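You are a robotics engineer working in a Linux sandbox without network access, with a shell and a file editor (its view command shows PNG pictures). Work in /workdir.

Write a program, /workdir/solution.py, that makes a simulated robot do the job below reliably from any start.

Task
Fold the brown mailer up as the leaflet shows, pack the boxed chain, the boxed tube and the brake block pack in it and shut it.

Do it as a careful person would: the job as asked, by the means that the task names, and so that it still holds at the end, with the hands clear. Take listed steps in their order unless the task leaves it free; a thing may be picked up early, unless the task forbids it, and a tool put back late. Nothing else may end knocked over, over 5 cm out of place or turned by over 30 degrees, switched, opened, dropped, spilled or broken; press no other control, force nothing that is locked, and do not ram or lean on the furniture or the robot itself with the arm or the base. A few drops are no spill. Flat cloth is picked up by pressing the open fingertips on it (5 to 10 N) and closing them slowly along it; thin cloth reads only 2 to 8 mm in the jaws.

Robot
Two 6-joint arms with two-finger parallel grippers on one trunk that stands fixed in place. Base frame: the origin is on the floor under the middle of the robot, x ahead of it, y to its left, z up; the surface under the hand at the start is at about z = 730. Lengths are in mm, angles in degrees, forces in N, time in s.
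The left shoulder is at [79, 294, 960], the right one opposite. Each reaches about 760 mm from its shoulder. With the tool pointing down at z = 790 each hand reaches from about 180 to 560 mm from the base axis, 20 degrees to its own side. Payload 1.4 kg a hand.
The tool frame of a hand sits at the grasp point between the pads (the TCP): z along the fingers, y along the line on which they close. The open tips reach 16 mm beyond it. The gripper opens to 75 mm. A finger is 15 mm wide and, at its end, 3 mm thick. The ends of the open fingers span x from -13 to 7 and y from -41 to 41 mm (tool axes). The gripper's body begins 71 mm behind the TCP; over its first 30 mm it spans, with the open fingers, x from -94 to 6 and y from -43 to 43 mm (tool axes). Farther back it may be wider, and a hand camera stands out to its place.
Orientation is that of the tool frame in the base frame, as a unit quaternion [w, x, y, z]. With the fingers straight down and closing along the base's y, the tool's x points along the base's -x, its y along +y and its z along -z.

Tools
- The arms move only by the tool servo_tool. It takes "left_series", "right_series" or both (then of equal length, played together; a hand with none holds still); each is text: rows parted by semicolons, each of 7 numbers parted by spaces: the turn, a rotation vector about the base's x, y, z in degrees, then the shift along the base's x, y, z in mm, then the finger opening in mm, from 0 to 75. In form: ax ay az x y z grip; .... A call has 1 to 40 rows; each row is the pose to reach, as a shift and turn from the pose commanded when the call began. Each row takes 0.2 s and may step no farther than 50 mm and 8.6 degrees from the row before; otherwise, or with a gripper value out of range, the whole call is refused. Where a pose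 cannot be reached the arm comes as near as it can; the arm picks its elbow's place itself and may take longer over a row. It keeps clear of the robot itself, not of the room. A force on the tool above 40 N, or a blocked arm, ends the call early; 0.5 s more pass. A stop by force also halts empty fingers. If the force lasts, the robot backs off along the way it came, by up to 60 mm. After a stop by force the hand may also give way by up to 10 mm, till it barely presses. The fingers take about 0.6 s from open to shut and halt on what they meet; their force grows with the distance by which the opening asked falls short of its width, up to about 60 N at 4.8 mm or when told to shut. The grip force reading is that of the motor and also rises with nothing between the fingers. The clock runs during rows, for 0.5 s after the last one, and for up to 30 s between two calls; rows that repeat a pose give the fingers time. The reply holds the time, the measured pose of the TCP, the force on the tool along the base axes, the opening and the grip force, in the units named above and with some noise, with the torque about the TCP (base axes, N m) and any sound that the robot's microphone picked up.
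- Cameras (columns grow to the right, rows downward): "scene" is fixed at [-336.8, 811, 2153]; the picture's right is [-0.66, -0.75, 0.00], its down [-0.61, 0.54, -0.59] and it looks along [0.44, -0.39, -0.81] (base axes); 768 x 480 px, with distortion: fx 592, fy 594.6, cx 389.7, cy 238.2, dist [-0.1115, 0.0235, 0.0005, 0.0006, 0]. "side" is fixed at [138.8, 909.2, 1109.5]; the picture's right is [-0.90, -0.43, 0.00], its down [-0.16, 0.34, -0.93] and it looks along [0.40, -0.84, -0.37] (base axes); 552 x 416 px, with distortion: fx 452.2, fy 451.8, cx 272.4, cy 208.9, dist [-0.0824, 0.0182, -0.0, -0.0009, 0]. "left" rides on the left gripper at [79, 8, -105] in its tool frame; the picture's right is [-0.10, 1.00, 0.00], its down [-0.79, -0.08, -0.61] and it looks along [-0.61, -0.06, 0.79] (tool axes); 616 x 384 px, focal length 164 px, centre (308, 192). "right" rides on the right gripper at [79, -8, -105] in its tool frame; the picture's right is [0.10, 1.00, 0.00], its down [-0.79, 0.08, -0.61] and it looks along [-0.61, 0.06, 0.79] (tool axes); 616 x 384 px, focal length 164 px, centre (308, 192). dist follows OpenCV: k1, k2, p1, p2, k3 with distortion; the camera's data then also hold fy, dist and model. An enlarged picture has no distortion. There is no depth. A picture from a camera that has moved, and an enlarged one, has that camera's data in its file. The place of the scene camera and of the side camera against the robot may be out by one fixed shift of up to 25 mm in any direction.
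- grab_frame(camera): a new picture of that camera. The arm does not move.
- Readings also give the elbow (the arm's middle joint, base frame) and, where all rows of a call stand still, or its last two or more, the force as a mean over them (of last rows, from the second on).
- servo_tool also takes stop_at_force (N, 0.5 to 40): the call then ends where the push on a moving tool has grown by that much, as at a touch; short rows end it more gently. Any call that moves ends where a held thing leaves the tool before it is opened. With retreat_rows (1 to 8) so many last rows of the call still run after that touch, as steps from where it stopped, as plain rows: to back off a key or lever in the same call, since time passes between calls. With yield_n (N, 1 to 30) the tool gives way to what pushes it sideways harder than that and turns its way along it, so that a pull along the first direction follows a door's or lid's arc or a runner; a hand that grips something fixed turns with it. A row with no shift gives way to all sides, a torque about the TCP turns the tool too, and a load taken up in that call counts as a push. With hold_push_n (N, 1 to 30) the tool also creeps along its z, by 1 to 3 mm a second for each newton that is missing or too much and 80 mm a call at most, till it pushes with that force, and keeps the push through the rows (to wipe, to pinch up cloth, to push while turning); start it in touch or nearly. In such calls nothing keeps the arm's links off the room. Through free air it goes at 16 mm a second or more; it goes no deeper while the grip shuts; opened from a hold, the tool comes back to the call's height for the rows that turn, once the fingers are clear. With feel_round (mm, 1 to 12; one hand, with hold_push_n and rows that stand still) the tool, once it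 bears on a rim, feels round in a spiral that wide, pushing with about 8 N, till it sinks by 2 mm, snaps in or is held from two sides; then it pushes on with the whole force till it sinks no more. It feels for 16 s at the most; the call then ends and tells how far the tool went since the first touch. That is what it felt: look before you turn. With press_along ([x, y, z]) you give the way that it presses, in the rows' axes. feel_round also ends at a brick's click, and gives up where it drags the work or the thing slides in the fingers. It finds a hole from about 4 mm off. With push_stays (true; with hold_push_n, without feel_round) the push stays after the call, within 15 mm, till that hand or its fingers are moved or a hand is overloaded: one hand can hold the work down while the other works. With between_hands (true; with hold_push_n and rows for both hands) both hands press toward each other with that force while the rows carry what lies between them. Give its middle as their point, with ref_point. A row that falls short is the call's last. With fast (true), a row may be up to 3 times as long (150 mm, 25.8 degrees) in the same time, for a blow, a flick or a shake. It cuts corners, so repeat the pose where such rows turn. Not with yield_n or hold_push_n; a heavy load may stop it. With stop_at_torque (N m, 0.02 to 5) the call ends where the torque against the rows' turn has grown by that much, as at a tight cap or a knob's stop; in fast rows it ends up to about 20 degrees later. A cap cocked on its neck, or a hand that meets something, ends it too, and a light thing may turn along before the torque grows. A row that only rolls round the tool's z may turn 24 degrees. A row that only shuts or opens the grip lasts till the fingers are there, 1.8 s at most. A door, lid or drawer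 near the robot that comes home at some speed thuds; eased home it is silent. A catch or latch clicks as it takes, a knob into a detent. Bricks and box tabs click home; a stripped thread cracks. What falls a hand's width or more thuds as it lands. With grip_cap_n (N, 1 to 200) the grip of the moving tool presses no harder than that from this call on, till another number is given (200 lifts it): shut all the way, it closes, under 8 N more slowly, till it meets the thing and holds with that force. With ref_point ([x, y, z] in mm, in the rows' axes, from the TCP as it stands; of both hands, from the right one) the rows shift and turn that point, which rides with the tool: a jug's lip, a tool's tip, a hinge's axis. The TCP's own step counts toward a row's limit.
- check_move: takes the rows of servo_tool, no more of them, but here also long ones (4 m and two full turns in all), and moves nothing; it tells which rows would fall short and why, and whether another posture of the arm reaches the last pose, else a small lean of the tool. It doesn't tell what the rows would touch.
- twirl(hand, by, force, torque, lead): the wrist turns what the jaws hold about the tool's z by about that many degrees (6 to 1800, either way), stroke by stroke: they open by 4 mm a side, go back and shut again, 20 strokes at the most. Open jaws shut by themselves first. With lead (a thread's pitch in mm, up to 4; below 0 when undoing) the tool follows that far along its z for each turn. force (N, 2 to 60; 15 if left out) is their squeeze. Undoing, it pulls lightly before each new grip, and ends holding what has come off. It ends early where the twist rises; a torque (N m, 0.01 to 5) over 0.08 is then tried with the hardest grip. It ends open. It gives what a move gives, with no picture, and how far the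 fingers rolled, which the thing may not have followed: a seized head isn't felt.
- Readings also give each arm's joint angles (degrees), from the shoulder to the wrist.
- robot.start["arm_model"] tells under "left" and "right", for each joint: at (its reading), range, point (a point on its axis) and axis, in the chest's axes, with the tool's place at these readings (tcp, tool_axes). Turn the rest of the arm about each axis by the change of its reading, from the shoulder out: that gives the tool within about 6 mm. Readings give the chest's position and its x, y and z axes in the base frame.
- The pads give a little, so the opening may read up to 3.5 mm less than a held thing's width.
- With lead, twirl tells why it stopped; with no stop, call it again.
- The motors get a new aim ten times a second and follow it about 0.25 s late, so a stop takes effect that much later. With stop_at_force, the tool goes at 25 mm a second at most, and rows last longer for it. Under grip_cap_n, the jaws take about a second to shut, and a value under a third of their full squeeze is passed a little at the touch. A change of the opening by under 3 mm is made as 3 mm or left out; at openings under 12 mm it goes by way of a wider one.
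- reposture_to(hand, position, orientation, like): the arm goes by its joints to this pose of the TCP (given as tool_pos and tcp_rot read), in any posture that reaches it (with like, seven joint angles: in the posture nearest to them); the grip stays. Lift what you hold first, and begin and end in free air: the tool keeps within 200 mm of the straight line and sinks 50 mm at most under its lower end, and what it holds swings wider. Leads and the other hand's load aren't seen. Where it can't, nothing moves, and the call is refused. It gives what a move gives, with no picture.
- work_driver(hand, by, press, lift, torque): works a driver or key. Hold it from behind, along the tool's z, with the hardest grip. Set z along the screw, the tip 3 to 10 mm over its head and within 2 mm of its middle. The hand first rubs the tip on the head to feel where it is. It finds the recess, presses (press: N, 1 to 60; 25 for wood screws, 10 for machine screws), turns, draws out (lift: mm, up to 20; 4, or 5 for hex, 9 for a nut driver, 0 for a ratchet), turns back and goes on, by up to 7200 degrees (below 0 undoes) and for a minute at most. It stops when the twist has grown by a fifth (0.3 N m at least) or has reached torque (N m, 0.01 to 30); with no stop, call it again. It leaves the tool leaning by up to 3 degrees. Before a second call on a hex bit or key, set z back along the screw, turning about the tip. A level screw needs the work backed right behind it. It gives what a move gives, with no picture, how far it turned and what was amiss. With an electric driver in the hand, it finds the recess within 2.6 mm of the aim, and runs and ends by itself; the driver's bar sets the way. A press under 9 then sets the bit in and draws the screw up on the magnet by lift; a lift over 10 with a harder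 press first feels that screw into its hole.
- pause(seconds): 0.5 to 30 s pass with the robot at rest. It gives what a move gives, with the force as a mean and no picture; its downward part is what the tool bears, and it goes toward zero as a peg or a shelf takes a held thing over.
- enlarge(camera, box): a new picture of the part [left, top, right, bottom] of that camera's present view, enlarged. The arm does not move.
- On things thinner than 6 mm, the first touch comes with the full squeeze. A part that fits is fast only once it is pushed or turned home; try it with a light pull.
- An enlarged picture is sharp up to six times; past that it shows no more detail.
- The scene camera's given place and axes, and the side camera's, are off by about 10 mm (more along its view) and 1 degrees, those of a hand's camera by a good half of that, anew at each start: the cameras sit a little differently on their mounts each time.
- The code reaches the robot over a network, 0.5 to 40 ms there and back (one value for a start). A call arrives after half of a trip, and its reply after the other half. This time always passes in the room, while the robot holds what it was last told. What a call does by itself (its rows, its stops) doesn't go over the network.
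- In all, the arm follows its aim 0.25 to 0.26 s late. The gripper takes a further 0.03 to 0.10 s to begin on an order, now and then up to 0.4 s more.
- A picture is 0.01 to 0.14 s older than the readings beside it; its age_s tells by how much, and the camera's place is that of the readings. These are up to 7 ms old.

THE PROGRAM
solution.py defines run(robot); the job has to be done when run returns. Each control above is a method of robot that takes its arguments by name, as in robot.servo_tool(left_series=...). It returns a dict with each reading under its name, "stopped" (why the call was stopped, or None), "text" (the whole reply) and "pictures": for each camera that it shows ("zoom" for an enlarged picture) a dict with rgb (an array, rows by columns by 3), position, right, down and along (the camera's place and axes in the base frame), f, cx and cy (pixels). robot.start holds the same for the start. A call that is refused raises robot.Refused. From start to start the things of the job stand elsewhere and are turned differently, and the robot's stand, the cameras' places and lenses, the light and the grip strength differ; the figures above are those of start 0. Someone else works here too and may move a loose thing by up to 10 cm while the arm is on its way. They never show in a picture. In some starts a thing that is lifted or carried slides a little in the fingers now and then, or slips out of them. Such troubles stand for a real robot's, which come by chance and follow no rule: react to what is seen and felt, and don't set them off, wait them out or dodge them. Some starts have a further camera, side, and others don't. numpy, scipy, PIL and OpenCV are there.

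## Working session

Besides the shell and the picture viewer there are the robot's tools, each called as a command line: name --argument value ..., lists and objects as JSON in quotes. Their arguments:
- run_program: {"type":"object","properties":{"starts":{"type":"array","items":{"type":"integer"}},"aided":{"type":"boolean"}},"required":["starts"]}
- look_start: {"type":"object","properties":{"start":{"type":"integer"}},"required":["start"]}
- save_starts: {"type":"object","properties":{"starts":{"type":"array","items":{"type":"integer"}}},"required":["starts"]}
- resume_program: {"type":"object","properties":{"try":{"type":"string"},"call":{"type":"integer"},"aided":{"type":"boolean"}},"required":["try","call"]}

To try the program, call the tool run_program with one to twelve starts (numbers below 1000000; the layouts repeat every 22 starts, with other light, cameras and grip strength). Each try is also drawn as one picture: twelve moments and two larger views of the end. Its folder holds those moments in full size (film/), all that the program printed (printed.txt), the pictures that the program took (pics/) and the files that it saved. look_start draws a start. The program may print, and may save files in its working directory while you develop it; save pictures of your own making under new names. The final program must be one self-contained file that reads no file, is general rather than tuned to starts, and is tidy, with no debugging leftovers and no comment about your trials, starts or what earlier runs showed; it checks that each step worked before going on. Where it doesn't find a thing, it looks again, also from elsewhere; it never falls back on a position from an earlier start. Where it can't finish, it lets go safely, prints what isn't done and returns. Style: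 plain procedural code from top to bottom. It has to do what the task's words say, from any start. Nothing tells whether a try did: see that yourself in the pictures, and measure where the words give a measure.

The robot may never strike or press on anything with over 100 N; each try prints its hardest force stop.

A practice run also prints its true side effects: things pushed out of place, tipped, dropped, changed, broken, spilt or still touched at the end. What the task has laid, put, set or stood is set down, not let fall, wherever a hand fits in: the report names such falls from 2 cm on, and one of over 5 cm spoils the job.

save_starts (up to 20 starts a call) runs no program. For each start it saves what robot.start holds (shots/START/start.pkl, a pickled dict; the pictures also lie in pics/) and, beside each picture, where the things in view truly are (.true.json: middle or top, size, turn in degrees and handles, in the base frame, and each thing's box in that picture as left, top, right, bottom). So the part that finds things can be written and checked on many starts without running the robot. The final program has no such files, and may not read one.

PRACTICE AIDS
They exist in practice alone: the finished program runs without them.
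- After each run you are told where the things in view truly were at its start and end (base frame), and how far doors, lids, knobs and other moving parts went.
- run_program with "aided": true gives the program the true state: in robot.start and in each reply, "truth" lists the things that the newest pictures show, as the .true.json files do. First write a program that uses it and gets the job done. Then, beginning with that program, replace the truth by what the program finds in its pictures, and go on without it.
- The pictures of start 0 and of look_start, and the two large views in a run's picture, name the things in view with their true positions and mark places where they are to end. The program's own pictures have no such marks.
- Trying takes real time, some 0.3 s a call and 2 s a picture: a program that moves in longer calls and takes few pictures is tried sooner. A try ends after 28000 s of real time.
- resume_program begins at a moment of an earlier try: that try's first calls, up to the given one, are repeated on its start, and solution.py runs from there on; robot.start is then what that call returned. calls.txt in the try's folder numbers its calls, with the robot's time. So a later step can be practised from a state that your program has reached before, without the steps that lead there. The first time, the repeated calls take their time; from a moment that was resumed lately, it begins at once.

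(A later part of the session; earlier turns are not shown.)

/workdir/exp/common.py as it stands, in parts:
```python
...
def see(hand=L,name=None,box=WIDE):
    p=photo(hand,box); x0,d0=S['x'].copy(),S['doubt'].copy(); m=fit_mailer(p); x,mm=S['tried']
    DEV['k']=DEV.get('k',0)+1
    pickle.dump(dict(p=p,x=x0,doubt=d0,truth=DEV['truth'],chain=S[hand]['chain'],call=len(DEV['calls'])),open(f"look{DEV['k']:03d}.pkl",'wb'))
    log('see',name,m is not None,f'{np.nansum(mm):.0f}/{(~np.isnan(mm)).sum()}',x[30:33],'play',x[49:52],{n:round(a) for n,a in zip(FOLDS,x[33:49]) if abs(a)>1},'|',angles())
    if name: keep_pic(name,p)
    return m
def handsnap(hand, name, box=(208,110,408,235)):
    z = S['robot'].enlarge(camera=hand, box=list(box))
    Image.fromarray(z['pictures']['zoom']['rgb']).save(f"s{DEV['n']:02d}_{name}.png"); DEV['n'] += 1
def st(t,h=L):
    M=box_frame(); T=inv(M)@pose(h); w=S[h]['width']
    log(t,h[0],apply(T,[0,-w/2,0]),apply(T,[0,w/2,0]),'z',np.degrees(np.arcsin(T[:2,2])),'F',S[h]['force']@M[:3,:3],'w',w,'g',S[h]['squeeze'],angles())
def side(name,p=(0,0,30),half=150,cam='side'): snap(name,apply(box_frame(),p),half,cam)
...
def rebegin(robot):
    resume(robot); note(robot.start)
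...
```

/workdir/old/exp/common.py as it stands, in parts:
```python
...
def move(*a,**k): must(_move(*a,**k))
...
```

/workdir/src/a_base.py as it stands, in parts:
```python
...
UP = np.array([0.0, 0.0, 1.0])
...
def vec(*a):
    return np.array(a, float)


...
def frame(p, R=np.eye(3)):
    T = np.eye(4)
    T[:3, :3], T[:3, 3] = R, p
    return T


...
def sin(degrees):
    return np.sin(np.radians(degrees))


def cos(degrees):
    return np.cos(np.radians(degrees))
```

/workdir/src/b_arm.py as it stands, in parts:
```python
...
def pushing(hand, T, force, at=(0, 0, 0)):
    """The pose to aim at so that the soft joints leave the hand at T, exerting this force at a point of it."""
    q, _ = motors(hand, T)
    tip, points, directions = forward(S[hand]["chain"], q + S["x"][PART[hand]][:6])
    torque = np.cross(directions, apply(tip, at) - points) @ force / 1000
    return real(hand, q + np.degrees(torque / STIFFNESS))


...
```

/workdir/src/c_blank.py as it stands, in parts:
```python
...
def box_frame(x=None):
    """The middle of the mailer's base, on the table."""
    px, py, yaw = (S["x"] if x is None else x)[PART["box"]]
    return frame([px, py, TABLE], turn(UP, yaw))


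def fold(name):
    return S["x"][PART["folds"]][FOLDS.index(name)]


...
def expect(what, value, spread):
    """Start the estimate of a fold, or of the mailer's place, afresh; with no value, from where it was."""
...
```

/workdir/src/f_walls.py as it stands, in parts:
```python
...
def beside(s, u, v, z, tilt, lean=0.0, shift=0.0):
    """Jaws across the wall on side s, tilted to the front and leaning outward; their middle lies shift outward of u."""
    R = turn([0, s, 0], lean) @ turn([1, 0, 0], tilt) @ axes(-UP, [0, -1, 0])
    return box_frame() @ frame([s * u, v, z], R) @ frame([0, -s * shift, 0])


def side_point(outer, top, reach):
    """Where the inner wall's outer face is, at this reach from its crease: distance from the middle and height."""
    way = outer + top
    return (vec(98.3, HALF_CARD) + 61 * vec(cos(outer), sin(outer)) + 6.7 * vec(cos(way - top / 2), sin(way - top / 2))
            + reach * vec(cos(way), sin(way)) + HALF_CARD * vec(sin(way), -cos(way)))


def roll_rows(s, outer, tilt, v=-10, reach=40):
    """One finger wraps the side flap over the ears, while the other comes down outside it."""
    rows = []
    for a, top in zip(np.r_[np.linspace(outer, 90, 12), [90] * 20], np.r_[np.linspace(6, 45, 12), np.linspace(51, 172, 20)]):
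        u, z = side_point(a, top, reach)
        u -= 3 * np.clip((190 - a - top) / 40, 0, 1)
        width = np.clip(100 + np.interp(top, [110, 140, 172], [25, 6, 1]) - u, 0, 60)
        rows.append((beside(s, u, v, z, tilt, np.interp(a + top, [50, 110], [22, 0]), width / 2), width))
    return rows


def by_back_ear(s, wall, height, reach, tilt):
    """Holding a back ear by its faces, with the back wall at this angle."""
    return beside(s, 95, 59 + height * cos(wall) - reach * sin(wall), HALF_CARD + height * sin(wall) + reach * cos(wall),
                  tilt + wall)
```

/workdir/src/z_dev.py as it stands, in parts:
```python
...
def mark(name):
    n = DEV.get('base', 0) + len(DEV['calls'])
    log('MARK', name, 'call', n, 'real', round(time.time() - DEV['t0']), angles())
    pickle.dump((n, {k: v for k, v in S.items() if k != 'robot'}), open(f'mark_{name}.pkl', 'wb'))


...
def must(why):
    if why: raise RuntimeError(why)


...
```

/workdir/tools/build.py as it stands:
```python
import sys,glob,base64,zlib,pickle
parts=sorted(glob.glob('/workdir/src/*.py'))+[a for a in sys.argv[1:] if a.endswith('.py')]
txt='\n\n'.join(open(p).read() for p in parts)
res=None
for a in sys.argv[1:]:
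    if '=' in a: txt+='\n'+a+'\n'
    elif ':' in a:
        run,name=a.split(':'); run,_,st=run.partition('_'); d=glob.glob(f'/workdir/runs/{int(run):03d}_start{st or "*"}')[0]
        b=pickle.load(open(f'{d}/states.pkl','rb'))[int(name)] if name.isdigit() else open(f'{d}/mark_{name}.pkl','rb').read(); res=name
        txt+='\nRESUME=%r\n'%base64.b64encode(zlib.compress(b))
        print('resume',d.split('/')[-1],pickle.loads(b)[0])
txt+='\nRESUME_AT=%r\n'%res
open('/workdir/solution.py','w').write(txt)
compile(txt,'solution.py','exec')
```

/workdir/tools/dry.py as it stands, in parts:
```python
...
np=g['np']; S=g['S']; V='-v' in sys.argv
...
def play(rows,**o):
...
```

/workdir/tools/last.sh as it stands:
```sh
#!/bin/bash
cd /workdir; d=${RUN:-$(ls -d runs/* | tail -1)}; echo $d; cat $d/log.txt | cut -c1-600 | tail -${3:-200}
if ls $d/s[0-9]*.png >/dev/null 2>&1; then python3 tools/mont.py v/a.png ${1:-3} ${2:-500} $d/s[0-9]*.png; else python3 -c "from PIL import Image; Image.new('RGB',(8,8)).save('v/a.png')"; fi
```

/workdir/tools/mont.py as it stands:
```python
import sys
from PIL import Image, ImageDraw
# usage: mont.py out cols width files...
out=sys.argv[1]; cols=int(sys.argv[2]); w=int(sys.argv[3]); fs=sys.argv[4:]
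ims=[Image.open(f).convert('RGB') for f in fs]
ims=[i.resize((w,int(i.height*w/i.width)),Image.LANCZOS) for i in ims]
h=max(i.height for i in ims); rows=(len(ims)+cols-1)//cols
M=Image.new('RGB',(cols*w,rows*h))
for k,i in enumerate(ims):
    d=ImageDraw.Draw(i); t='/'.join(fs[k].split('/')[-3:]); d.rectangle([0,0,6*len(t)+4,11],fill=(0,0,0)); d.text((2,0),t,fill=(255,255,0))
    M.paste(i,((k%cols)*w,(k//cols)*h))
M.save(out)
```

View /workdir/v/a.png

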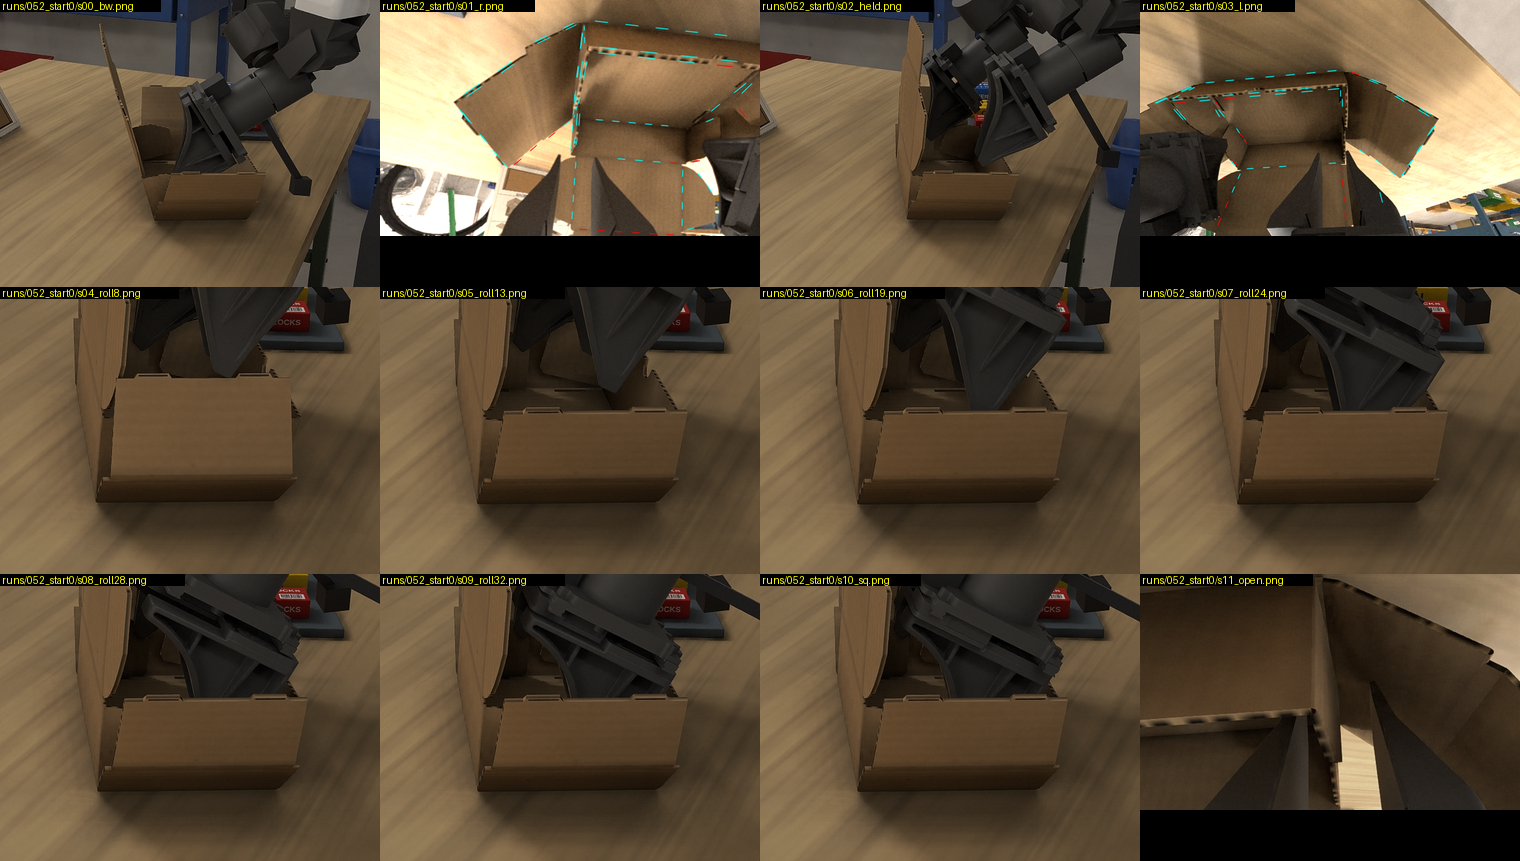

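```bash
cd /workdir; python3 - <<'E'
p='src/f_walls.py'; t=open(p).read()
a=t.index('def roll_rows'); b=t.index('def by_back_ear')
t=t[:a]+'''def roll_rows(s, outer, top, v, tilt, reach=37):
    """One finger wraps the side flap over the ears, while the other comes down outside it."""
    rows = []
    for a, top in zip(np.r_[np.linspace(outer, 90, 10), [90] * 22], np.r_[np.linspace(top, 35, 10), np.linspace(42, 172, 22)]):
        u, z = side_point(a, top, reach)
        if a + top < 103:
            u, z = side_point(a, top, 59) - (59 - reach) * vec(cos(103), sin(103))
        u += np.interp(a + top, [150, 190], [3, 0])
        width = np.clip(100 + np.interp(top, [110, 140, 172], [25, 6, 1]) - u, 0, 60)
        rows.append((beside(s, u, v, z, tilt, 0, width / 2), width))
    return rows


'''+t[b:]
open(p,'w').write(t)
E
cat > exp/e20.py <<'E'
def main(robot):
    rebegin(robot)
    v,t=-28,14
    rows=roll_rows(-1,fold('left outer wall'),8,v,t); B=box_frame()
    T=rows[0][0]; move(L,[frame(-18*B[:3,0]+45*UP)@T,frame(-18*B[:3,0])@T],grip=0,rest=1); st('by'); side('by',(-120,0,55),90); move(L,[T],speed=60)
    for i,j in ((0,6),(6,11),(11,17),(17,22),(22,27),(27,32)):
        must(play({L:[r for r in rows[i:j]]+[rows[j-1]]})); st(f'roll{j}'); side(f'roll{j}',(-90,0,55),90)
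        if j>15: handsnap(L,'h')
    mark('rolled')
    move(L,[beside(-1,95,v,26,t)],grip=4,rest=3); st('squeezed'); side('sq',(-90,0,55),90)
    move(L,[],grip=30,rest=3); st('open'); handsnap(L,'open')
E
python3 tools/build.py exp/common.py exp/e20.py 52:held; python3 tools/dry.py
```

```text
resume 052_start0 312
dry ok
```

resume_program --try "052_start0" --call 312 --aided true

```text
start 0: the program ran to its end; ended at 724 s after 24 calls; force stops 0; side effects: spares mailer right back ear is still touched; spares mailer left inner is still touched; spares mailer flap is still touched; spares mailer left dust is still touched; picture: runs/053_start0/film.png
truly, at the start (base frame, mm): brown mailer middle [407.0, 270.0, 731.0], turned -61.0 degrees; boxed chain middle [454.0, -181.0, 749.0], turned -156.0 degrees; brown mailer inside top [410.0, 272.0, 733.0], turned -61.0 degrees; boxed tube middle [486.0, -257.0, 755.0], turned -159.0 degrees; brake block pack middle [424.0, -111.0, 748.0], turned -157.0 degrees; brown mailer front wall middle [329.0, 226.0, 731.0], turned to 0.0 degrees (shut 90.0, open 0.0); brown mailer right front ear middle [389.0, 121.0, 731.0], turned to -0.0 degrees (shut 90.0, open 0.0); bicycle spares board middle [455.0, -183.0, 734.0], turned -157.0 degrees; brown mailer right outer wall middle [470.0, 157.0, 731.0], turned to -0.0 degrees (shut 90.0, open 0.0); brown mailer left front ear middle [271.0, 333.0, 731.0], turned to -0.0 degrees (shut 90.0, open 0.0); brown mailer right wall top middle [486.0, 127.0, 731.0], turned to 0.0 degrees (shut 90.0, open 0.0); brown mailer back wall middle [485.0, 313.0, 731.0], turned to -0.0 degrees (shut 90.0, open 0.0); brown mailer right inner wall middle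 [502.0, 98.0, 731.0], turned to 0.0 degrees (shut 90.0, open 0.0); brown mailer left outer wall middle [344.0, 382.0, 731.0], turned to -0.0 degrees (shut 90.0, open 0.0); brown mailer right back ear middle [543.0, 207.0, 731.0], turned to 0.0 degrees (shut 90.0, open 0.0); brown mailer left wall top middle [328.0, 412.0, 731.0], turned to 0.0 degrees (shut 90.0, open 0.0)
truly, at the end (base frame, mm): brown mailer middle [422.0, 137.0, 732.0], turned -57.0 degrees; boxed chain middle [454.0, -181.0, 749.0], turned -156.0 degrees; brown mailer inside top [426.0, 139.0, 733.0], turned -57.0 degrees; brake block pack middle [424.0, -111.0, 748.0], turned -157.0 degrees; brown mailer left inner wall middle [351.0, 248.0, 753.0], turned to 154.6 degrees (shut 90.0, open 0.0); brown mailer left front ear middle [339.0, 196.0, 765.0], turned to 89.1 degrees (shut 90.0, open 0.0); brown mailer right back ear middle [499.0, 76.0, 761.0], turned to 94.5 degrees (shut 90.0, open 0.0); brown mailer left outer wall middle [354.0, 244.0, 741.0], turned to 18.6 degrees (shut 90.0, open 0.0); brown mailer right outer wall middle [487.0, 36.0, 755.0], turned to 47.2 degrees (shut 90.0, open 0.0); brown mailer right front ear middle [442.0, 35.0, 765.0], turned to 86.0 degrees (shut 90.0, open 0.0); brown mailer left wall top middle [336.0, 271.0, 752.0], turned to 9.6 degrees (shut 90.0, open 0.0); brown mailer right wall top middle [499.0, 17.0, 780.0], turned to 1.1 degrees (shut 90.0, open 0.0); brown mailer left back ear middle [398.0, 234.0, 760.0], turned to 90.5 degrees (shut 90.0, open 0.0); brown mailer right inner wall middle [510.0, 0.0, 806.0], turned to 4.6 degrees (shut 90.0, open 0.0); brown mailer right lid wing middle [531.0, 77.0, 851.0], turned to 1.2 degrees (shut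 90.0, open 0.0); brown mailer back wall middle [471.0, 168.0, 762.0], turned to 91.4 degrees (shut 90.0, open 0.0)
truly, parts that move: brown mailer front wall turns from 90 (shut) to 0 (open) degrees: 0 at the start, 0 to 77.3 on the way, 77.3 at the end; brown mailer right front ear turns from 90 (shut) to 0 (open) degrees: -0 at the start, -0 to 86 on the way, 86 at the end; brown mailer right outer wall turns from 90 (shut) to 0 (open) degrees: -0 at the start, -0 to 47.7 on the way, 47.2 at the end; brown mailer left front ear turns from 90 (shut) to 0 (open) degrees: -0 at the start, -0 to 96.9 on the way, 89.1 at the end; brown mailer right wall top turns from 90 (shut) to 0 (open) degrees: 0 at the start, 0 to 1.1 on the way, 1.1 at the end; brown mailer back wall turns from 90 (shut) to 0 (open) degrees: -0 at the start, -0 to 92.3 on the way, 91.4 at the end; brown mailer right inner wall turns from 90 (shut) to 0 (open) degrees: 0 at the start, 0 to 4.6 on the way, 4.6 at the end; brown mailer left outer wall turns from 90 (shut) to 0 (open) degrees: -0 at the start, -0 to 64.4 on the way, 18.6 at the end
```

```bash
cd /workdir; cp runs/051_start0/pics/347_zoom.png runs/053_start0/s99_tips.png; tools/last.sh 4 380 40 | cut -c1-220
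```

```text
runs/053_start0
[313 707s] by l [-204.3  -28.2   80.8] [-204.3  -28.2   80.8] z [-0.5 13.8] F [0.3 1.  1.8] w 0.0 g 46.5 M420,157,734,-61,t2 BW=92 FW=77 LFE=89 LIW=7 LLW=5 LOW=47 RBE=88 RFE=86 RIW=5 ROW=47
[317 710s] roll6 l [-137.   -35.2  100.9] [-138.7  -35.2  101. ] z [-2.9 12.2] F [-6.3 -3.2 -0.6] w 1.7 g 0.1 M424,145,734,-59,t2 LFE=89 LIW=8 LLW=4 LOW=64 LWT=3 RBE=92 RFE=86 RIW=5 ROW=47
[319 712s] roll11 l [-116.8  -43.6   94.9] [-165.   -42.2  103. ] z [-9.  11.2] F [-16.1  -2.6   8.1] w 48.9 g 0.2 M431,127,734,-57,t2 BW=92 LIW=24 LLW=5 LOW=50 LWT=15 RBE=97 RFE=86 RIW=5 ROW=47
[321 714s] roll17 l [-99.8 -46.5  71.8] [-159.4  -44.7   81.5] z [-8.8 10.4] F [-12.9  -3.6   4.8] w 60.5 g 0.1 M432,124,735,-55,t2 LFE=89 LIW=72 LLW=5 LOW=33 LWT=15 RBE=99 RFE=86 RIW=5 ROW=47
[324 716s] NOTE the left forearm leant on something, up to 11 N 
[324 716s] roll22 l [-78.9 -39.4  59. ] [-138.8  -37.9   64.2] z [-4.6 11.8] F [-6.6  1.3 29.8] w 60.2 g 0.1 M429,126,733,-56,t1 LBE=90 LFE=94 LIW=106 LOW=43 LWT=14 RBE=98 RFE=86 RIW=5 ROW=47
[327 718s] NOTE the left forearm leant on something, up to 6 N 
[327 718s] roll27 l [-80.9 -33.4  36.6] [-119.   -33.6   38.7] z [-3.1 12.9] F [-2.6 -2.4  6.4] w 38.1 g 1.0 M426,132,733,-56,t1 LBE=100 LFE=97 LIW=142 LOW=31 LWT=11 RBE=97 RFE=86 RIW=5 ROW=47
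[330 720s] roll32 l [-96.2 -30.2  26.1] [-112.3  -30.7   26.8] z [-2.8 13.8] F [-0.2 -1.2  3.9] w 16.2 g 1.5 M426,131,732,-57,t0 LBE=91 LFE=89 LIW=153 LOW=16 LWT=9 RBE=96 RFE=86 RIW=5 ROW=47
[332 720s] MARK rolled call 332 real 86 M426,131,732,-57,t0 LBE=91 LFE=89 LIW=153 LOW=16 LWT=9 RBE=96 RFE=86 RIW=5 ROW=47
[333 722s] squeezed l [-105.4  -29.6   25.5] [-110.3  -29.8   25.7] z [-3.6 13.7] F [-0.7 -0.4  3.6] w 4.9 g 2.0 M427,130,732,-58,t0 LBE=91 LFE=89 LIW=146 LOW=7 LWT=7 RBE=95 RFE=86 RIW=5 ROW=47
[335 724s] open l [-89.4 -30.   25. ] [-119.6  -30.5   26.2] z [-2.4 13.4] F [-0.5  0.9  3.5] w 30.2 g 1.1 M422,137,732,-57,t0 LBE=90 LFE=89 LIW=155 LOW=19 LWT=10 RBE=94 RFE=86 RIW=5 ROW=47
[336 724s] real time 93.108225107193
```

View /workdir/v/a.png

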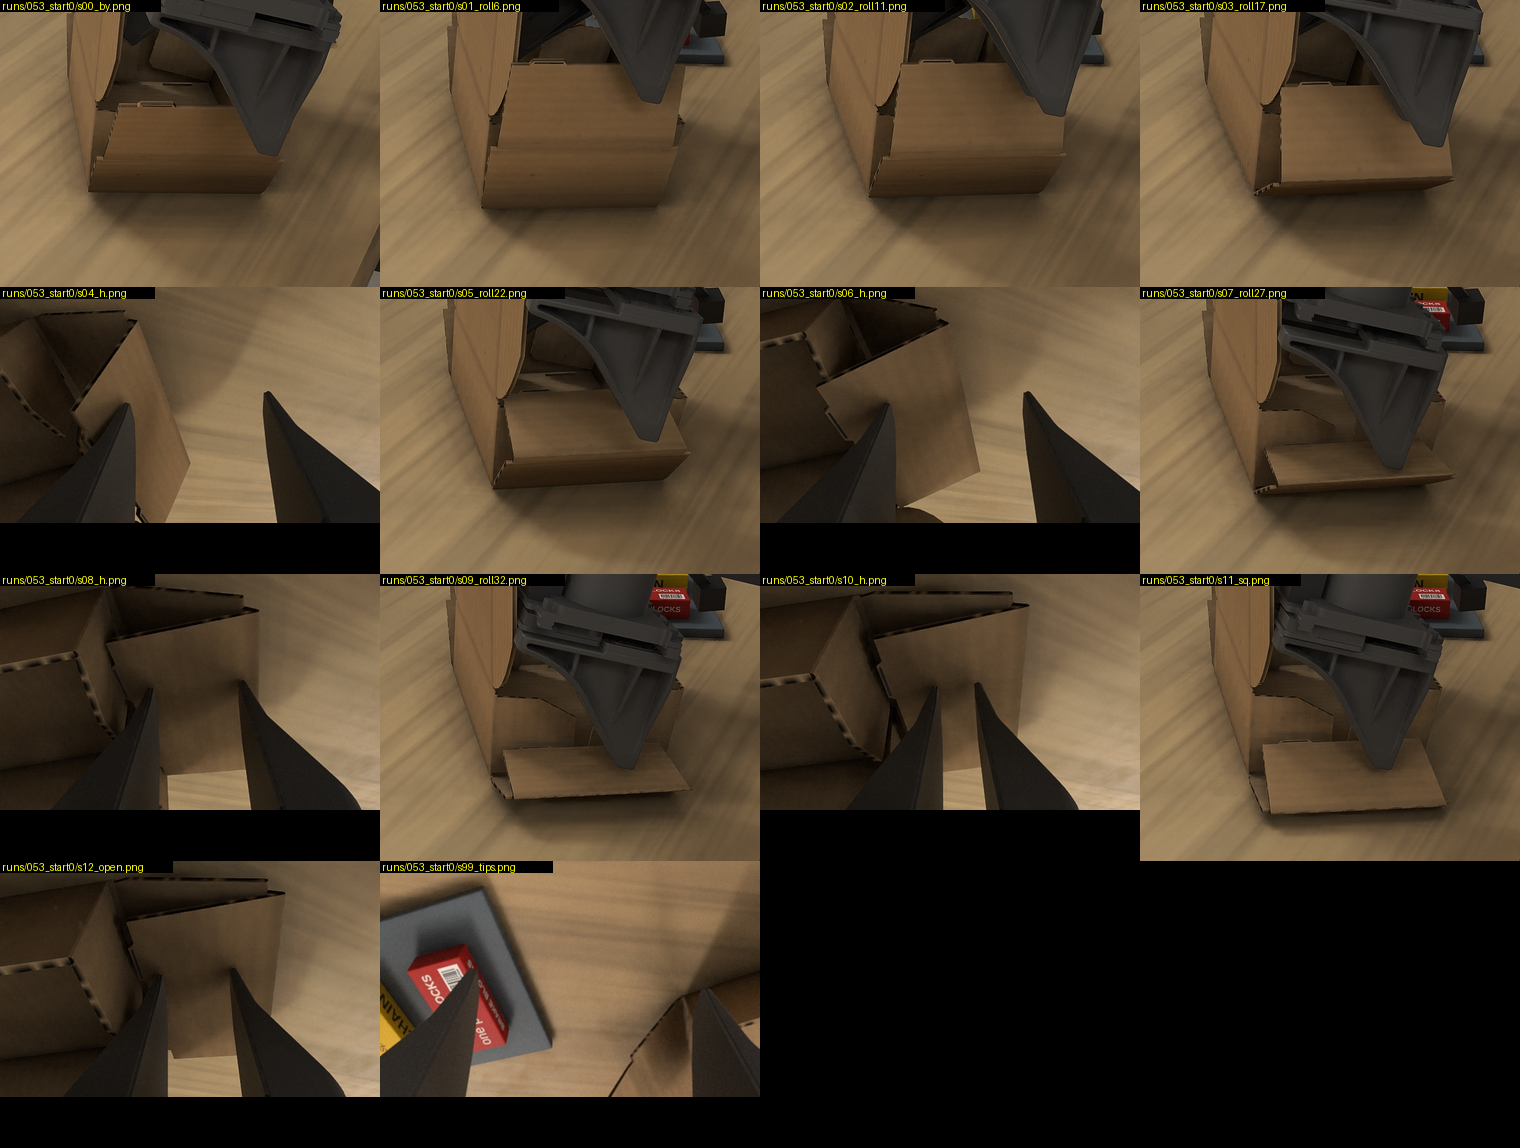

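```bash
cd /workdir; grep -E "raised|held|grab" runs/047_start0/log.txt | tail -6 | cut -c1-130; grep -E "took|91 r" runs/052_start0/log.txt | cut -c1-130; cat > exp/e20.py <<'E'
def main(robot):
    rebegin(robot)
    H=by_back_ear(1,88,34,43,-43)
    move(R,[pushing(R,frame(-2*UP)@H,-14*UP)],rest=2); st('press',R); expect('box',None,[4,4,2]); expect('back wall',None,4); see(L)
    v,t=-24,24
    rows=roll_rows(-1,fold('left outer wall'),8,v,t); B=box_frame()
    T=rows[0][0]; move(L,[frame(-12*B[:3,0]+45*UP)@T,frame(-12*B[:3,0])@T],grip=0,rest=1); st('by'); move(L,[T],speed=60)
    for i,j in ((0,6),(6,11),(11,17),(17,22),(22,27),(27,32)):
        must(play({L:[r for r in rows[i:j]]+[rows[j-1]]})); st(f'roll{j}'); side(f'roll{j}',(-90,0,85),120)
        if j>15: handsnap(L,'h')
    mark('rolled')
    move(L,[beside(-1,95,v,26,t)],grip=4,rest=3); st('squeezed'); side('sq',(-90,0,55),90)
    move(L,[],grip=30,rest=3); st('open'); handsnap(L,'open')
E
python3 tools/build.py exp/common.py exp/e20.py 52:held; python3 tools/dry.py
```

```text
[234 561s] grab l [-170.4   -0.5   72.5] [-172.2   -0.5   71.4] z [30.5 -0.1] F [-4.4  5.   0.6] w 2.1 g 60.7 M340,300,732,-88,t0 
[235 566s] raised l [-84.2  -0.1  98. ] [-85.9  -0.1  99. ] z [-30.8   0.1] F [-1.5 -4.4  0.7] w 2.0 g 60.0 M342,301,732,-87,t1 FW
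[237 577s] held l [-84.1  -0.1  98. ] [-85.8  -0.1  99. ] z [-30.8   0.1] F [-1.7 -4.1  1.8] w 2.0 g 60.4 M342,302,732,-87,t1 FW=7
[248 598s] grab l [174.   -2.1  68.6] [172.   -2.1  69.8] z [-31.   -0.4] F [ 4.5  4.6 -1.4] w 2.3 g 24.1 M335,301,732,-87,t0 FW=7
[249 603s] raised l [85.3  0.1 99. ] [83.3  0.1 97.8] z [30.9 -0.1] F [ 2.  -5.2  1.4] w 2.3 g 24.3 M337,300,733,-87,t1 FW=78 LBE=
[251 614s] held l [85.3  0.1 99. ] [83.3  0.1 97.8] z [30.9 -0.1] F [-0.3 -3.2  1.1] w 2.3 g 23.9 M337,300,733,-87,t1 FW=78 LBE=90
[305 697s] took r [97.9 30.1 48.8] [95.9 30.1 48.8] z [ 0.  27.7] F [ 0.2 -2.4  1.8] w 2.0 g 60.1 M417,154,732,-60,t1 LBE=90 LFE=8
[309 702s] 91 r [95. 17. 37.] [93. 17. 37.] z [-0.1 48.1] F [ 1.8 -2.7  3.4] w 2.0 g 60.7 M420,157,734,-61,t2 LBE=90 LFE=89 LIW=7 
resume 052_start0 312
move:6 l m11 q[3, -8, 151, 16, 105, 29] low77 PLATE21 | r m62 q[45, 49, 94, 3, 99, 14] low-8 | GAP209
dry ok
```

resume_program --try "052_start0" --call 312 --aided true

```text
start 0: the program ran to its end; ended at 719 s after 16 calls; force stops 1, the hardest at 48 N; side effects: spares mailer right back ear is still touched; spares mailer left inner is still touched; picture: runs/054_start0/film.png
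truly, at the start (base frame, mm): brown mailer middle [407.0, 270.0, 731.0], turned -61.0 degrees; boxed chain middle [454.0, -181.0, 749.0], turned -156.0 degrees; brown mailer inside top [410.0, 272.0, 733.0], turned -61.0 degrees; boxed tube middle [486.0, -257.0, 755.0], turned -159.0 degrees; brake block pack middle [424.0, -111.0, 748.0], turned -157.0 degrees; brown mailer front wall middle [329.0, 226.0, 731.0], turned to 0.0 degrees (shut 90.0, open 0.0); brown mailer right front ear middle [389.0, 121.0, 731.0], turned to -0.0 degrees (shut 90.0, open 0.0); bicycle spares board middle [455.0, -183.0, 734.0], turned -157.0 degrees; brown mailer right outer wall middle [470.0, 157.0, 731.0], turned to -0.0 degrees (shut 90.0, open 0.0); brown mailer left front ear middle [271.0, 333.0, 731.0], turned to -0.0 degrees (shut 90.0, open 0.0); brown mailer right wall top middle [486.0, 127.0, 731.0], turned to 0.0 degrees (shut 90.0, open 0.0); brown mailer back wall middle [485.0, 313.0, 731.0], turned to -0.0 degrees (shut 90.0, open 0.0); brown mailer right inner wall middle [502.0, 98.0, 731.0], turned to 0.0 degrees (shut 90.0, open 0.0); brown mailer left outer wall middle [344.0, 382.0, 731.0], turned to -0.0 degrees (shut 90.0, open 0.0); brown mailer right back ear middle [543.0, 207.0, 731.0], turned to 0.0 degrees (shut 90.0, open 0.0); brown mailer left wall top middle [328.0, 412.0, 731.0], turned to 0.0 degrees (shut 90.0, open 0.0)
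truly, at the end (base frame, mm): brown mailer middle [427.0, 131.0, 731.0], turned -54.0 degrees; boxed chain middle [454.0, -181.0, 749.0], turned -156.0 degrees; brown mailer inside top [431.0, 133.0, 733.0], turned -54.0 degrees; boxed tube middle [486.0, -257.0, 755.0], turned -159.0 degrees; brake block pack middle [424.0, -111.0, 748.0], turned -157.0 degrees; brown mailer left wall top middle [357.0, 228.0, 792.0], turned to 14.2 degrees (shut 90.0, open 0.0); brown mailer right back ear middle [507.0, 76.0, 760.0], turned to 99.1 degrees (shut 90.0, open 0.0); brown mailer left inner wall middle [374.0, 204.0, 792.0], turned to 103.0 degrees (shut 90.0, open 0.0); brown mailer right front ear middle [458.0, 35.0, 760.0], turned to 88.3 degrees (shut 90.0, open 0.0); brown mailer right outer wall middle [497.0, 34.0, 754.0], turned to 47.1 degrees (shut 90.0, open 0.0); brown mailer left outer wall middle [363.0, 219.0, 760.0], turned to 69.5 degrees (shut 90.0, open 0.0); brown mailer right wall top middle [511.0, 16.0, 779.0], turned to 1.1 degrees (shut 90.0, open 0.0); brown mailer left front ear middle [349.0, 162.0, 760.0], turned to 150.9 degrees (shut 90.0, open 0.0); brown mailer left back ear middle [397.0, 226.0, 760.0], turned to 89.8 degrees (shut 90.0, open 0.0); brown mailer right inner wall middle [523.0, -1.0, 805.0], turned to 4.6 degrees (shut 90.0, open 0.0); brown mailer left lid wing middle [406.0, 251.0, 851.0], turned to 3.8 degrees (shut 90.0, open 0.0)
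truly, parts that move: brown mailer front wall turns from 90 (shut) to 0 (open) degrees: 0 at the start, 0 to 77.3 on the way, 77.3 at the end; brown mailer right front ear turns from 90 (shut) to 0 (open) degrees: -0 at the start, -0 to 88.3 on the way, 88.3 at the end; brown mailer right outer wall turns from 90 (shut) to 0 (open) degrees: -0 at the start, -0 to 47.3 on the way, 47.1 at the end; brown mailer left front ear turns from 90 (shut) to 0 (open) degrees: -0 at the start, -0 to 151.3 on the way, 150.9 at the end; brown mailer right wall top turns from 90 (shut) to 0 (open) degrees: 0 at the start, 0 to 1.1 on the way, 1.1 at the end; brown mailer back wall turns from 90 (shut) to 0 (open) degrees: -0 at the start, -0 to 92.3 on the way, 92.3 at the end; brown mailer right inner wall turns from 90 (shut) to 0 (open) degrees: 0 at the start, 0 to 4.6 on the way, 4.6 at the end; brown mailer left outer wall turns from 90 (shut) to 0 (open) degrees: -0 at the start, -0 to 69.5 on the way, 69.5 at the end
```

```bash
cd /workdir; tools/last.sh 4 380 40 | cut -c1-220
```

```text
runs/054_start0
[313 706s] press r [97.3 10.1 30. ] [95.3 10.1 30. ] z [ 0.2 43.4] F [ 1.4 -6.4 17.7] w 2.0 g 60.4 M418,155,732,-60,t0 BW=91 FW=77 LFE=89 LIW=7 LLW=5 RBE=90 RFE=86 RIW=5 ROW=47
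[314 706s] see None True 61/87 [414.4 151.8 -59.6] play [-0.4  0.1 -0.6] {'front wall': 79, 'back wall': 89, 'lid': 3, 'left front ear': 89, 'left back ear': 91, 'left outer wall': 49, 'left inner wall': 7, 'left lid win
[315 709s] by l [-196.5  -24.6   81.2] [-196.5  -24.6   81.2] z [-0.6 24. ] F [-0.5 -1.8  2.6] w 0.0 g 45.8 M418,155,732,-60,t0 BW=91 FW=77 LFE=89 LIW=7 LOW=47 RBE=90 RFE=86 RIW=5 ROW=47
[317 711s] roll6 l [-142.4  -35.4  100.3] [-144.   -35.4  100.5] z [-3.9 21.6] F [-7.9 -4.9 -0.4] w 1.6 g 0.0 M419,147,732,-57,t0 BW=92 LFE=89 LIW=10 LLW=4 LOW=63 LWT=4 RBE=94 RFE=86 RIW=5 ROW=47
[320 713s] roll11 l [-124.5  -40.7   91.3] [-172.3  -39.5  101. ] z [-10.2  21.1] F [-11.9  -1.5   5.7] w 48.8 g 0.1 M426,134,731,-55,t0 BW=92 LFE=89 LIW=31 LLW=3 LOW=48 LWT=15 RBE=98 RFE=86 RIW=5 ROW=47
[322 716s] roll17 l [-107.   -42.4   68.1] [-165.6  -40.6   79.6] z [-9.8 20.5] F [-11.2  -3.5   1.8] w 59.7 g 0.1 M427,131,731,-54,t0 BW=92 LFE=89 LIW=79 LLW=4 LOW=31 LWT=16 RBE=99 RFE=86 RIW=5 ROW=47
[325 718s] roll22 l [-62.6 -34.2  59.6] [-122.4  -32.9   60.8] z [-0.7 21.7] F [-4.7 -8.2 34.4] w 59.8 g 0.1 M427,131,731,-54,t0 LBE=90 LFE=151 LIW=103 LLW=4 LOW=69 LWT=14 RBE=99 RFE=88 RIW=5 ROW=47
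[328 719s] STOPPED stopped in row 2 (left hand): the force on the tool passed its limit at 48 N (the readings are from after the stop); the commanded pose is now the measured one
[328 719s]   File "solution.py", line 915, in main
    must(play({L:[r for r in rows[i:j]]+[rows[j-1]]})); st(f'roll{j}'); side(f'roll{j}',(-90,0,85),120)
  File "solution.py", line 860, in must
    if why: raise RuntimeError(why)
RuntimeError: stopped in row 2 (left hand): the force on the tool passed its limit at 48 N (the readings are from after the stop); the commanded pose is now the measured one
[328 719s] real time 38.35266637802124
```

View /workdir/v/a.png

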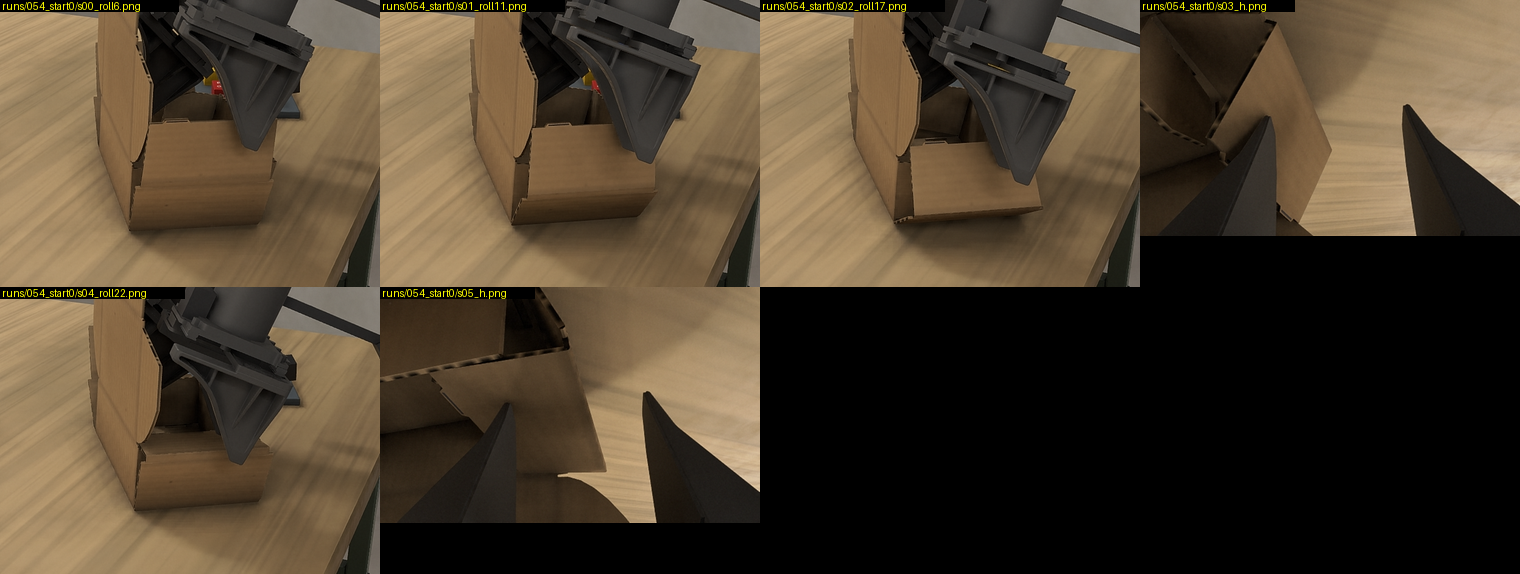

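```bash
cd /workdir; sed -i 's/by_back_ear(1,88/by_back_ear(1,80/; s/v,t=-24,24/v,t=-22,18/' exp/e20.py; python3 tools/build.py exp/common.py exp/e20.py 52:held; python3 tools/dry.py
```

```text
resume 052_start0 312
dry ok
```

resume_program --try "052_start0" --call 312 --aided true

```text
start 0: the program ran to its end; ended at 727 s after 26 calls; force stops 0; side effects: spares mailer right back ear is still touched; spares mailer left inner is still touched; picture: runs/055_start0/film.png
truly, at the start (base frame, mm): brown mailer middle [407.0, 270.0, 731.0], turned -61.0 degrees; boxed chain middle [454.0, -181.0, 749.0], turned -156.0 degrees; brown mailer inside top [410.0, 272.0, 733.0], turned -61.0 degrees; boxed tube middle [486.0, -257.0, 755.0], turned -159.0 degrees; brake block pack middle [424.0, -111.0, 748.0], turned -157.0 degrees; brown mailer front wall middle [329.0, 226.0, 731.0], turned to 0.0 degrees (shut 90.0, open 0.0); brown mailer right front ear middle [389.0, 121.0, 731.0], turned to -0.0 degrees (shut 90.0, open 0.0); bicycle spares board middle [455.0, -183.0, 734.0], turned -157.0 degrees; brown mailer right outer wall middle [470.0, 157.0, 731.0], turned to -0.0 degrees (shut 90.0, open 0.0); brown mailer left front ear middle [271.0, 333.0, 731.0], turned to -0.0 degrees (shut 90.0, open 0.0); brown mailer right wall top middle [486.0, 127.0, 731.0], turned to 0.0 degrees (shut 90.0, open 0.0); brown mailer back wall middle [485.0, 313.0, 731.0], turned to -0.0 degrees (shut 90.0, open 0.0); brown mailer right inner wall middle [502.0, 98.0, 731.0], turned to 0.0 degrees (shut 90.0, open 0.0); brown mailer left outer wall middle [344.0, 382.0, 731.0], turned to -0.0 degrees (shut 90.0, open 0.0); brown mailer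 right back ear middle [543.0, 207.0, 731.0], turned to 0.0 degrees (shut 90.0, open 0.0); brown mailer left wall top middle [328.0, 412.0, 731.0], turned to 0.0 degrees (shut 90.0, open 0.0)
truly, at the end (base frame, mm): brown mailer middle [416.0, 154.0, 731.0], turned -61.0 degrees; boxed chain middle [454.0, -181.0, 749.0], turned -156.0 degrees; brown mailer inside top [419.0, 156.0, 733.0], turned -61.0 degrees; boxed tube middle [486.0, -257.0, 755.0], turned -159.0 degrees; brake block pack middle [424.0, -111.0, 748.0], turned -157.0 degrees; brown mailer left front ear middle [337.0, 220.0, 764.0], turned to 89.4 degrees (shut 90.0, open 0.0); brown mailer left inner wall middle [376.0, 227.0, 769.0], turned to 110.7 degrees (shut 90.0, open 0.0); brown mailer left outer wall middle [368.0, 241.0, 762.0], turned to 89.3 degrees (shut 90.0, open 0.0); brown mailer left wall top middle [369.0, 239.0, 795.0], turned to 48.9 degrees (shut 90.0, open 0.0); brown mailer right back ear middle [494.0, 89.0, 764.0], turned to 89.4 degrees (shut 90.0, open 0.0); brown mailer right outer wall middle [474.0, 50.0, 754.0], turned to 47.2 degrees (shut 90.0, open 0.0); brown mailer right wall top middle [485.0, 30.0, 779.0], turned to 1.1 degrees (shut 90.0, open 0.0); brown mailer right front ear middle [430.0, 52.0, 764.0], turned to 86.0 degrees (shut 90.0, open 0.0); brown mailer left back ear middle [402.0, 255.0, 764.0], turned to 89.8 degrees (shut 90.0, open 0.0); brown mailer right inner wall middle [494.0, 12.0, 805.0], turned to 4.6 degrees (shut 90.0, open 0.0); brown mailer right lid wing middle [533.0, 94.0, 850.0], turned to 1.2 degrees (shut 90.0, open 0.0)
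truly, parts that move: brown mailer front wall turns from 90 (shut) to 0 (open) degrees: 0 at the start, 0 to 81.1 on the way, 81.1 at the end; brown mailer right front ear turns from 90 (shut) to 0 (open) degrees: -0 at the start, -0 to 86 on the way, 86 at the end; brown mailer right outer wall turns from 90 (shut) to 0 (open) degrees: -0 at the start, -0 to 47.3 on the way, 47.2 at the end; brown mailer left front ear turns from 90 (shut) to 0 (open) degrees: -0 at the start, -0 to 100.8 on the way, 89.4 at the end; brown mailer right wall top turns from 90 (shut) to 0 (open) degrees: 0 at the start, 0 to 1.1 on the way, 1.1 at the end; brown mailer back wall turns from 90 (shut) to 0 (open) degrees: -0 at the start, -0 to 91.9 on the way, 82.1 at the end; brown mailer right inner wall turns from 90 (shut) to 0 (open) degrees: 0 at the start, 0 to 4.6 on the way, 4.6 at the end; brown mailer left outer wall turns from 90 (shut) to 0 (open) degrees: -0 at the start, -0 to 92.4 on the way, 89.3 at the end
```

```bash
cd /workdir; tools/last.sh 4 380 40 | cut -c1-220
```

```text
runs/055_start0
[313 706s] press r [99.  12.5 37. ] [97.  12.5 37. ] z [ 0.9 34.8] F [ 1.2 -9.3 21.9] w 2.0 g 60.4 M415,154,732,-62,t0 BW=82 FW=77 LFE=89 LIW=7 LLW=5 RBE=89 RFE=86 RIW=5 ROW=47
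[314 706s] see None True 65/86 [411.5 151.5 -60.9] play [-0.3  0.  -0.2] {'front wall': 79, 'back wall': 80, 'lid': 3, 'left front ear': 89, 'left back ear': 91, 'left outer wall': 49, 'left inner wall': 8, 'left lid win
[315 709s] by l [-195.8  -22.6   81.1] [-195.8  -22.6   81.1] z [-0.6 17.7] F [-2.1 -2.7  1.3] w 0.0 g 45.8 M415,154,732,-62,t0 BW=82 FW=77 LFE=89 LIW=7 LOW=47 RBE=89 RFE=86 RIW=5 ROW=47
[317 712s] roll6 l [-123.2  -22.6  103.3] [-125.2  -22.6  103.3] z [ 0.2 17.9] F [-4.5 -3.8 -0.1] w 2.0 g 0.0 M416,154,732,-62,t0 BW=82 LFE=89 LIW=9 LLW=5 LOW=77 LWT=4 RBE=89 RFE=86 RIW=5 ROW=47
[320 714s] roll11 l [-80.3 -24.1  97.3] [-130.4  -23.9   98.2] z [-0.9 17.4] F [-2.5 -0.3  3.7] w 50.1 g 0.0 M415,154,731,-61,t0 LBE=99 LFE=95 LIW=18 LLW=5 LOW=91 LWT=14 RBE=89 RFE=86 RIW=5 ROW=47
[322 716s] roll17 l [-63.3 -23.5  76.4] [-123.4  -23.    77.3] z [-0.7 17.5] F [-0.7 -0.7  5.4] w 60.1 g 0.0 M415,154,731,-61,t0 LBE=105 LFE=99 LIW=19 LLW=5 LOW=92 LWT=54 RBE=89 RFE=86 RIW=5 ROW=47
[325 718s] roll22 l [-59.8 -23.2  56.4] [-119.9  -22.6   57.2] z [-0.5 17.8] F [-3.1 -1.3  7.6] w 60.1 g 0.0 M415,154,731,-61,t0 FW=78 LBE=109 LFE=101 LIW=49 LOW=92 LWT=61 RBE=89 RFE=86 RIW=5 ROW=47
[328 720s] roll27 l [-62.3 -20.1  39.4] [-100.4  -20.1   38.5] z [ 1.3 18.3] F [-0.5 -0.7  3.4] w 38.1 g 0.7 M415,154,731,-61,t0 FW=78 LBE=91 LFE=92 LIW=79 LOW=89 LWT=56 RBE=89 RFE=86 RIW=5 ROW=47
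[331 722s] STOPPED stopped in row 6 (left hand): the held thing left the tool; the commanded pose is now the measured one
[332 723s] roll32 l [-83.2 -20.4  30.5] [-100.4  -20.5   30.4] z [ 0.2 18.2] F [-2.2 -2.2 21.4] w 17.2 g 12.7 M416,153,731,-61,t0 FW=79 LBE=90 LFE=89 LIW=113 LOW=90 LWT=53 RBE=90 RFE=86 RIW=5 ROW=47
[334 723s] MARK rolled call 334 real 53 M416,153,731,-61,t0 FW=80 LBE=90 LFE=89 LIW=113 LOW=90 LWT=53 RBE=90 RFE=86 RIW=5 ROW=47
[335 724s] squeezed l [-90.  -20.   28.1] [-98.5 -20.1  28.1] z [-0.2 18.5] F [-0.8 -0.9 14.7] w 8.5 g 28.6 M416,153,731,-61,t0 FW=80 LBE=90 LFE=90 LIW=122 LOW=90 LWT=57 RBE=90 RFE=86 RIW=5 ROW=47
[337 727s] open l [-77.1 -19.   26.4] [-107.7  -19.2   26. ] z [ 0.5 18.7] F [ 1.  -0.7  3.4] w 30.6 g 0.0 M416,154,731,-61,t0 FW=81 LBE=90 LFE=89 LIW=111 LOW=89 LWT=49 RBE=89 RFE=86 RIW=5 ROW=47
[338 727s] real time 62.692561864852905
```

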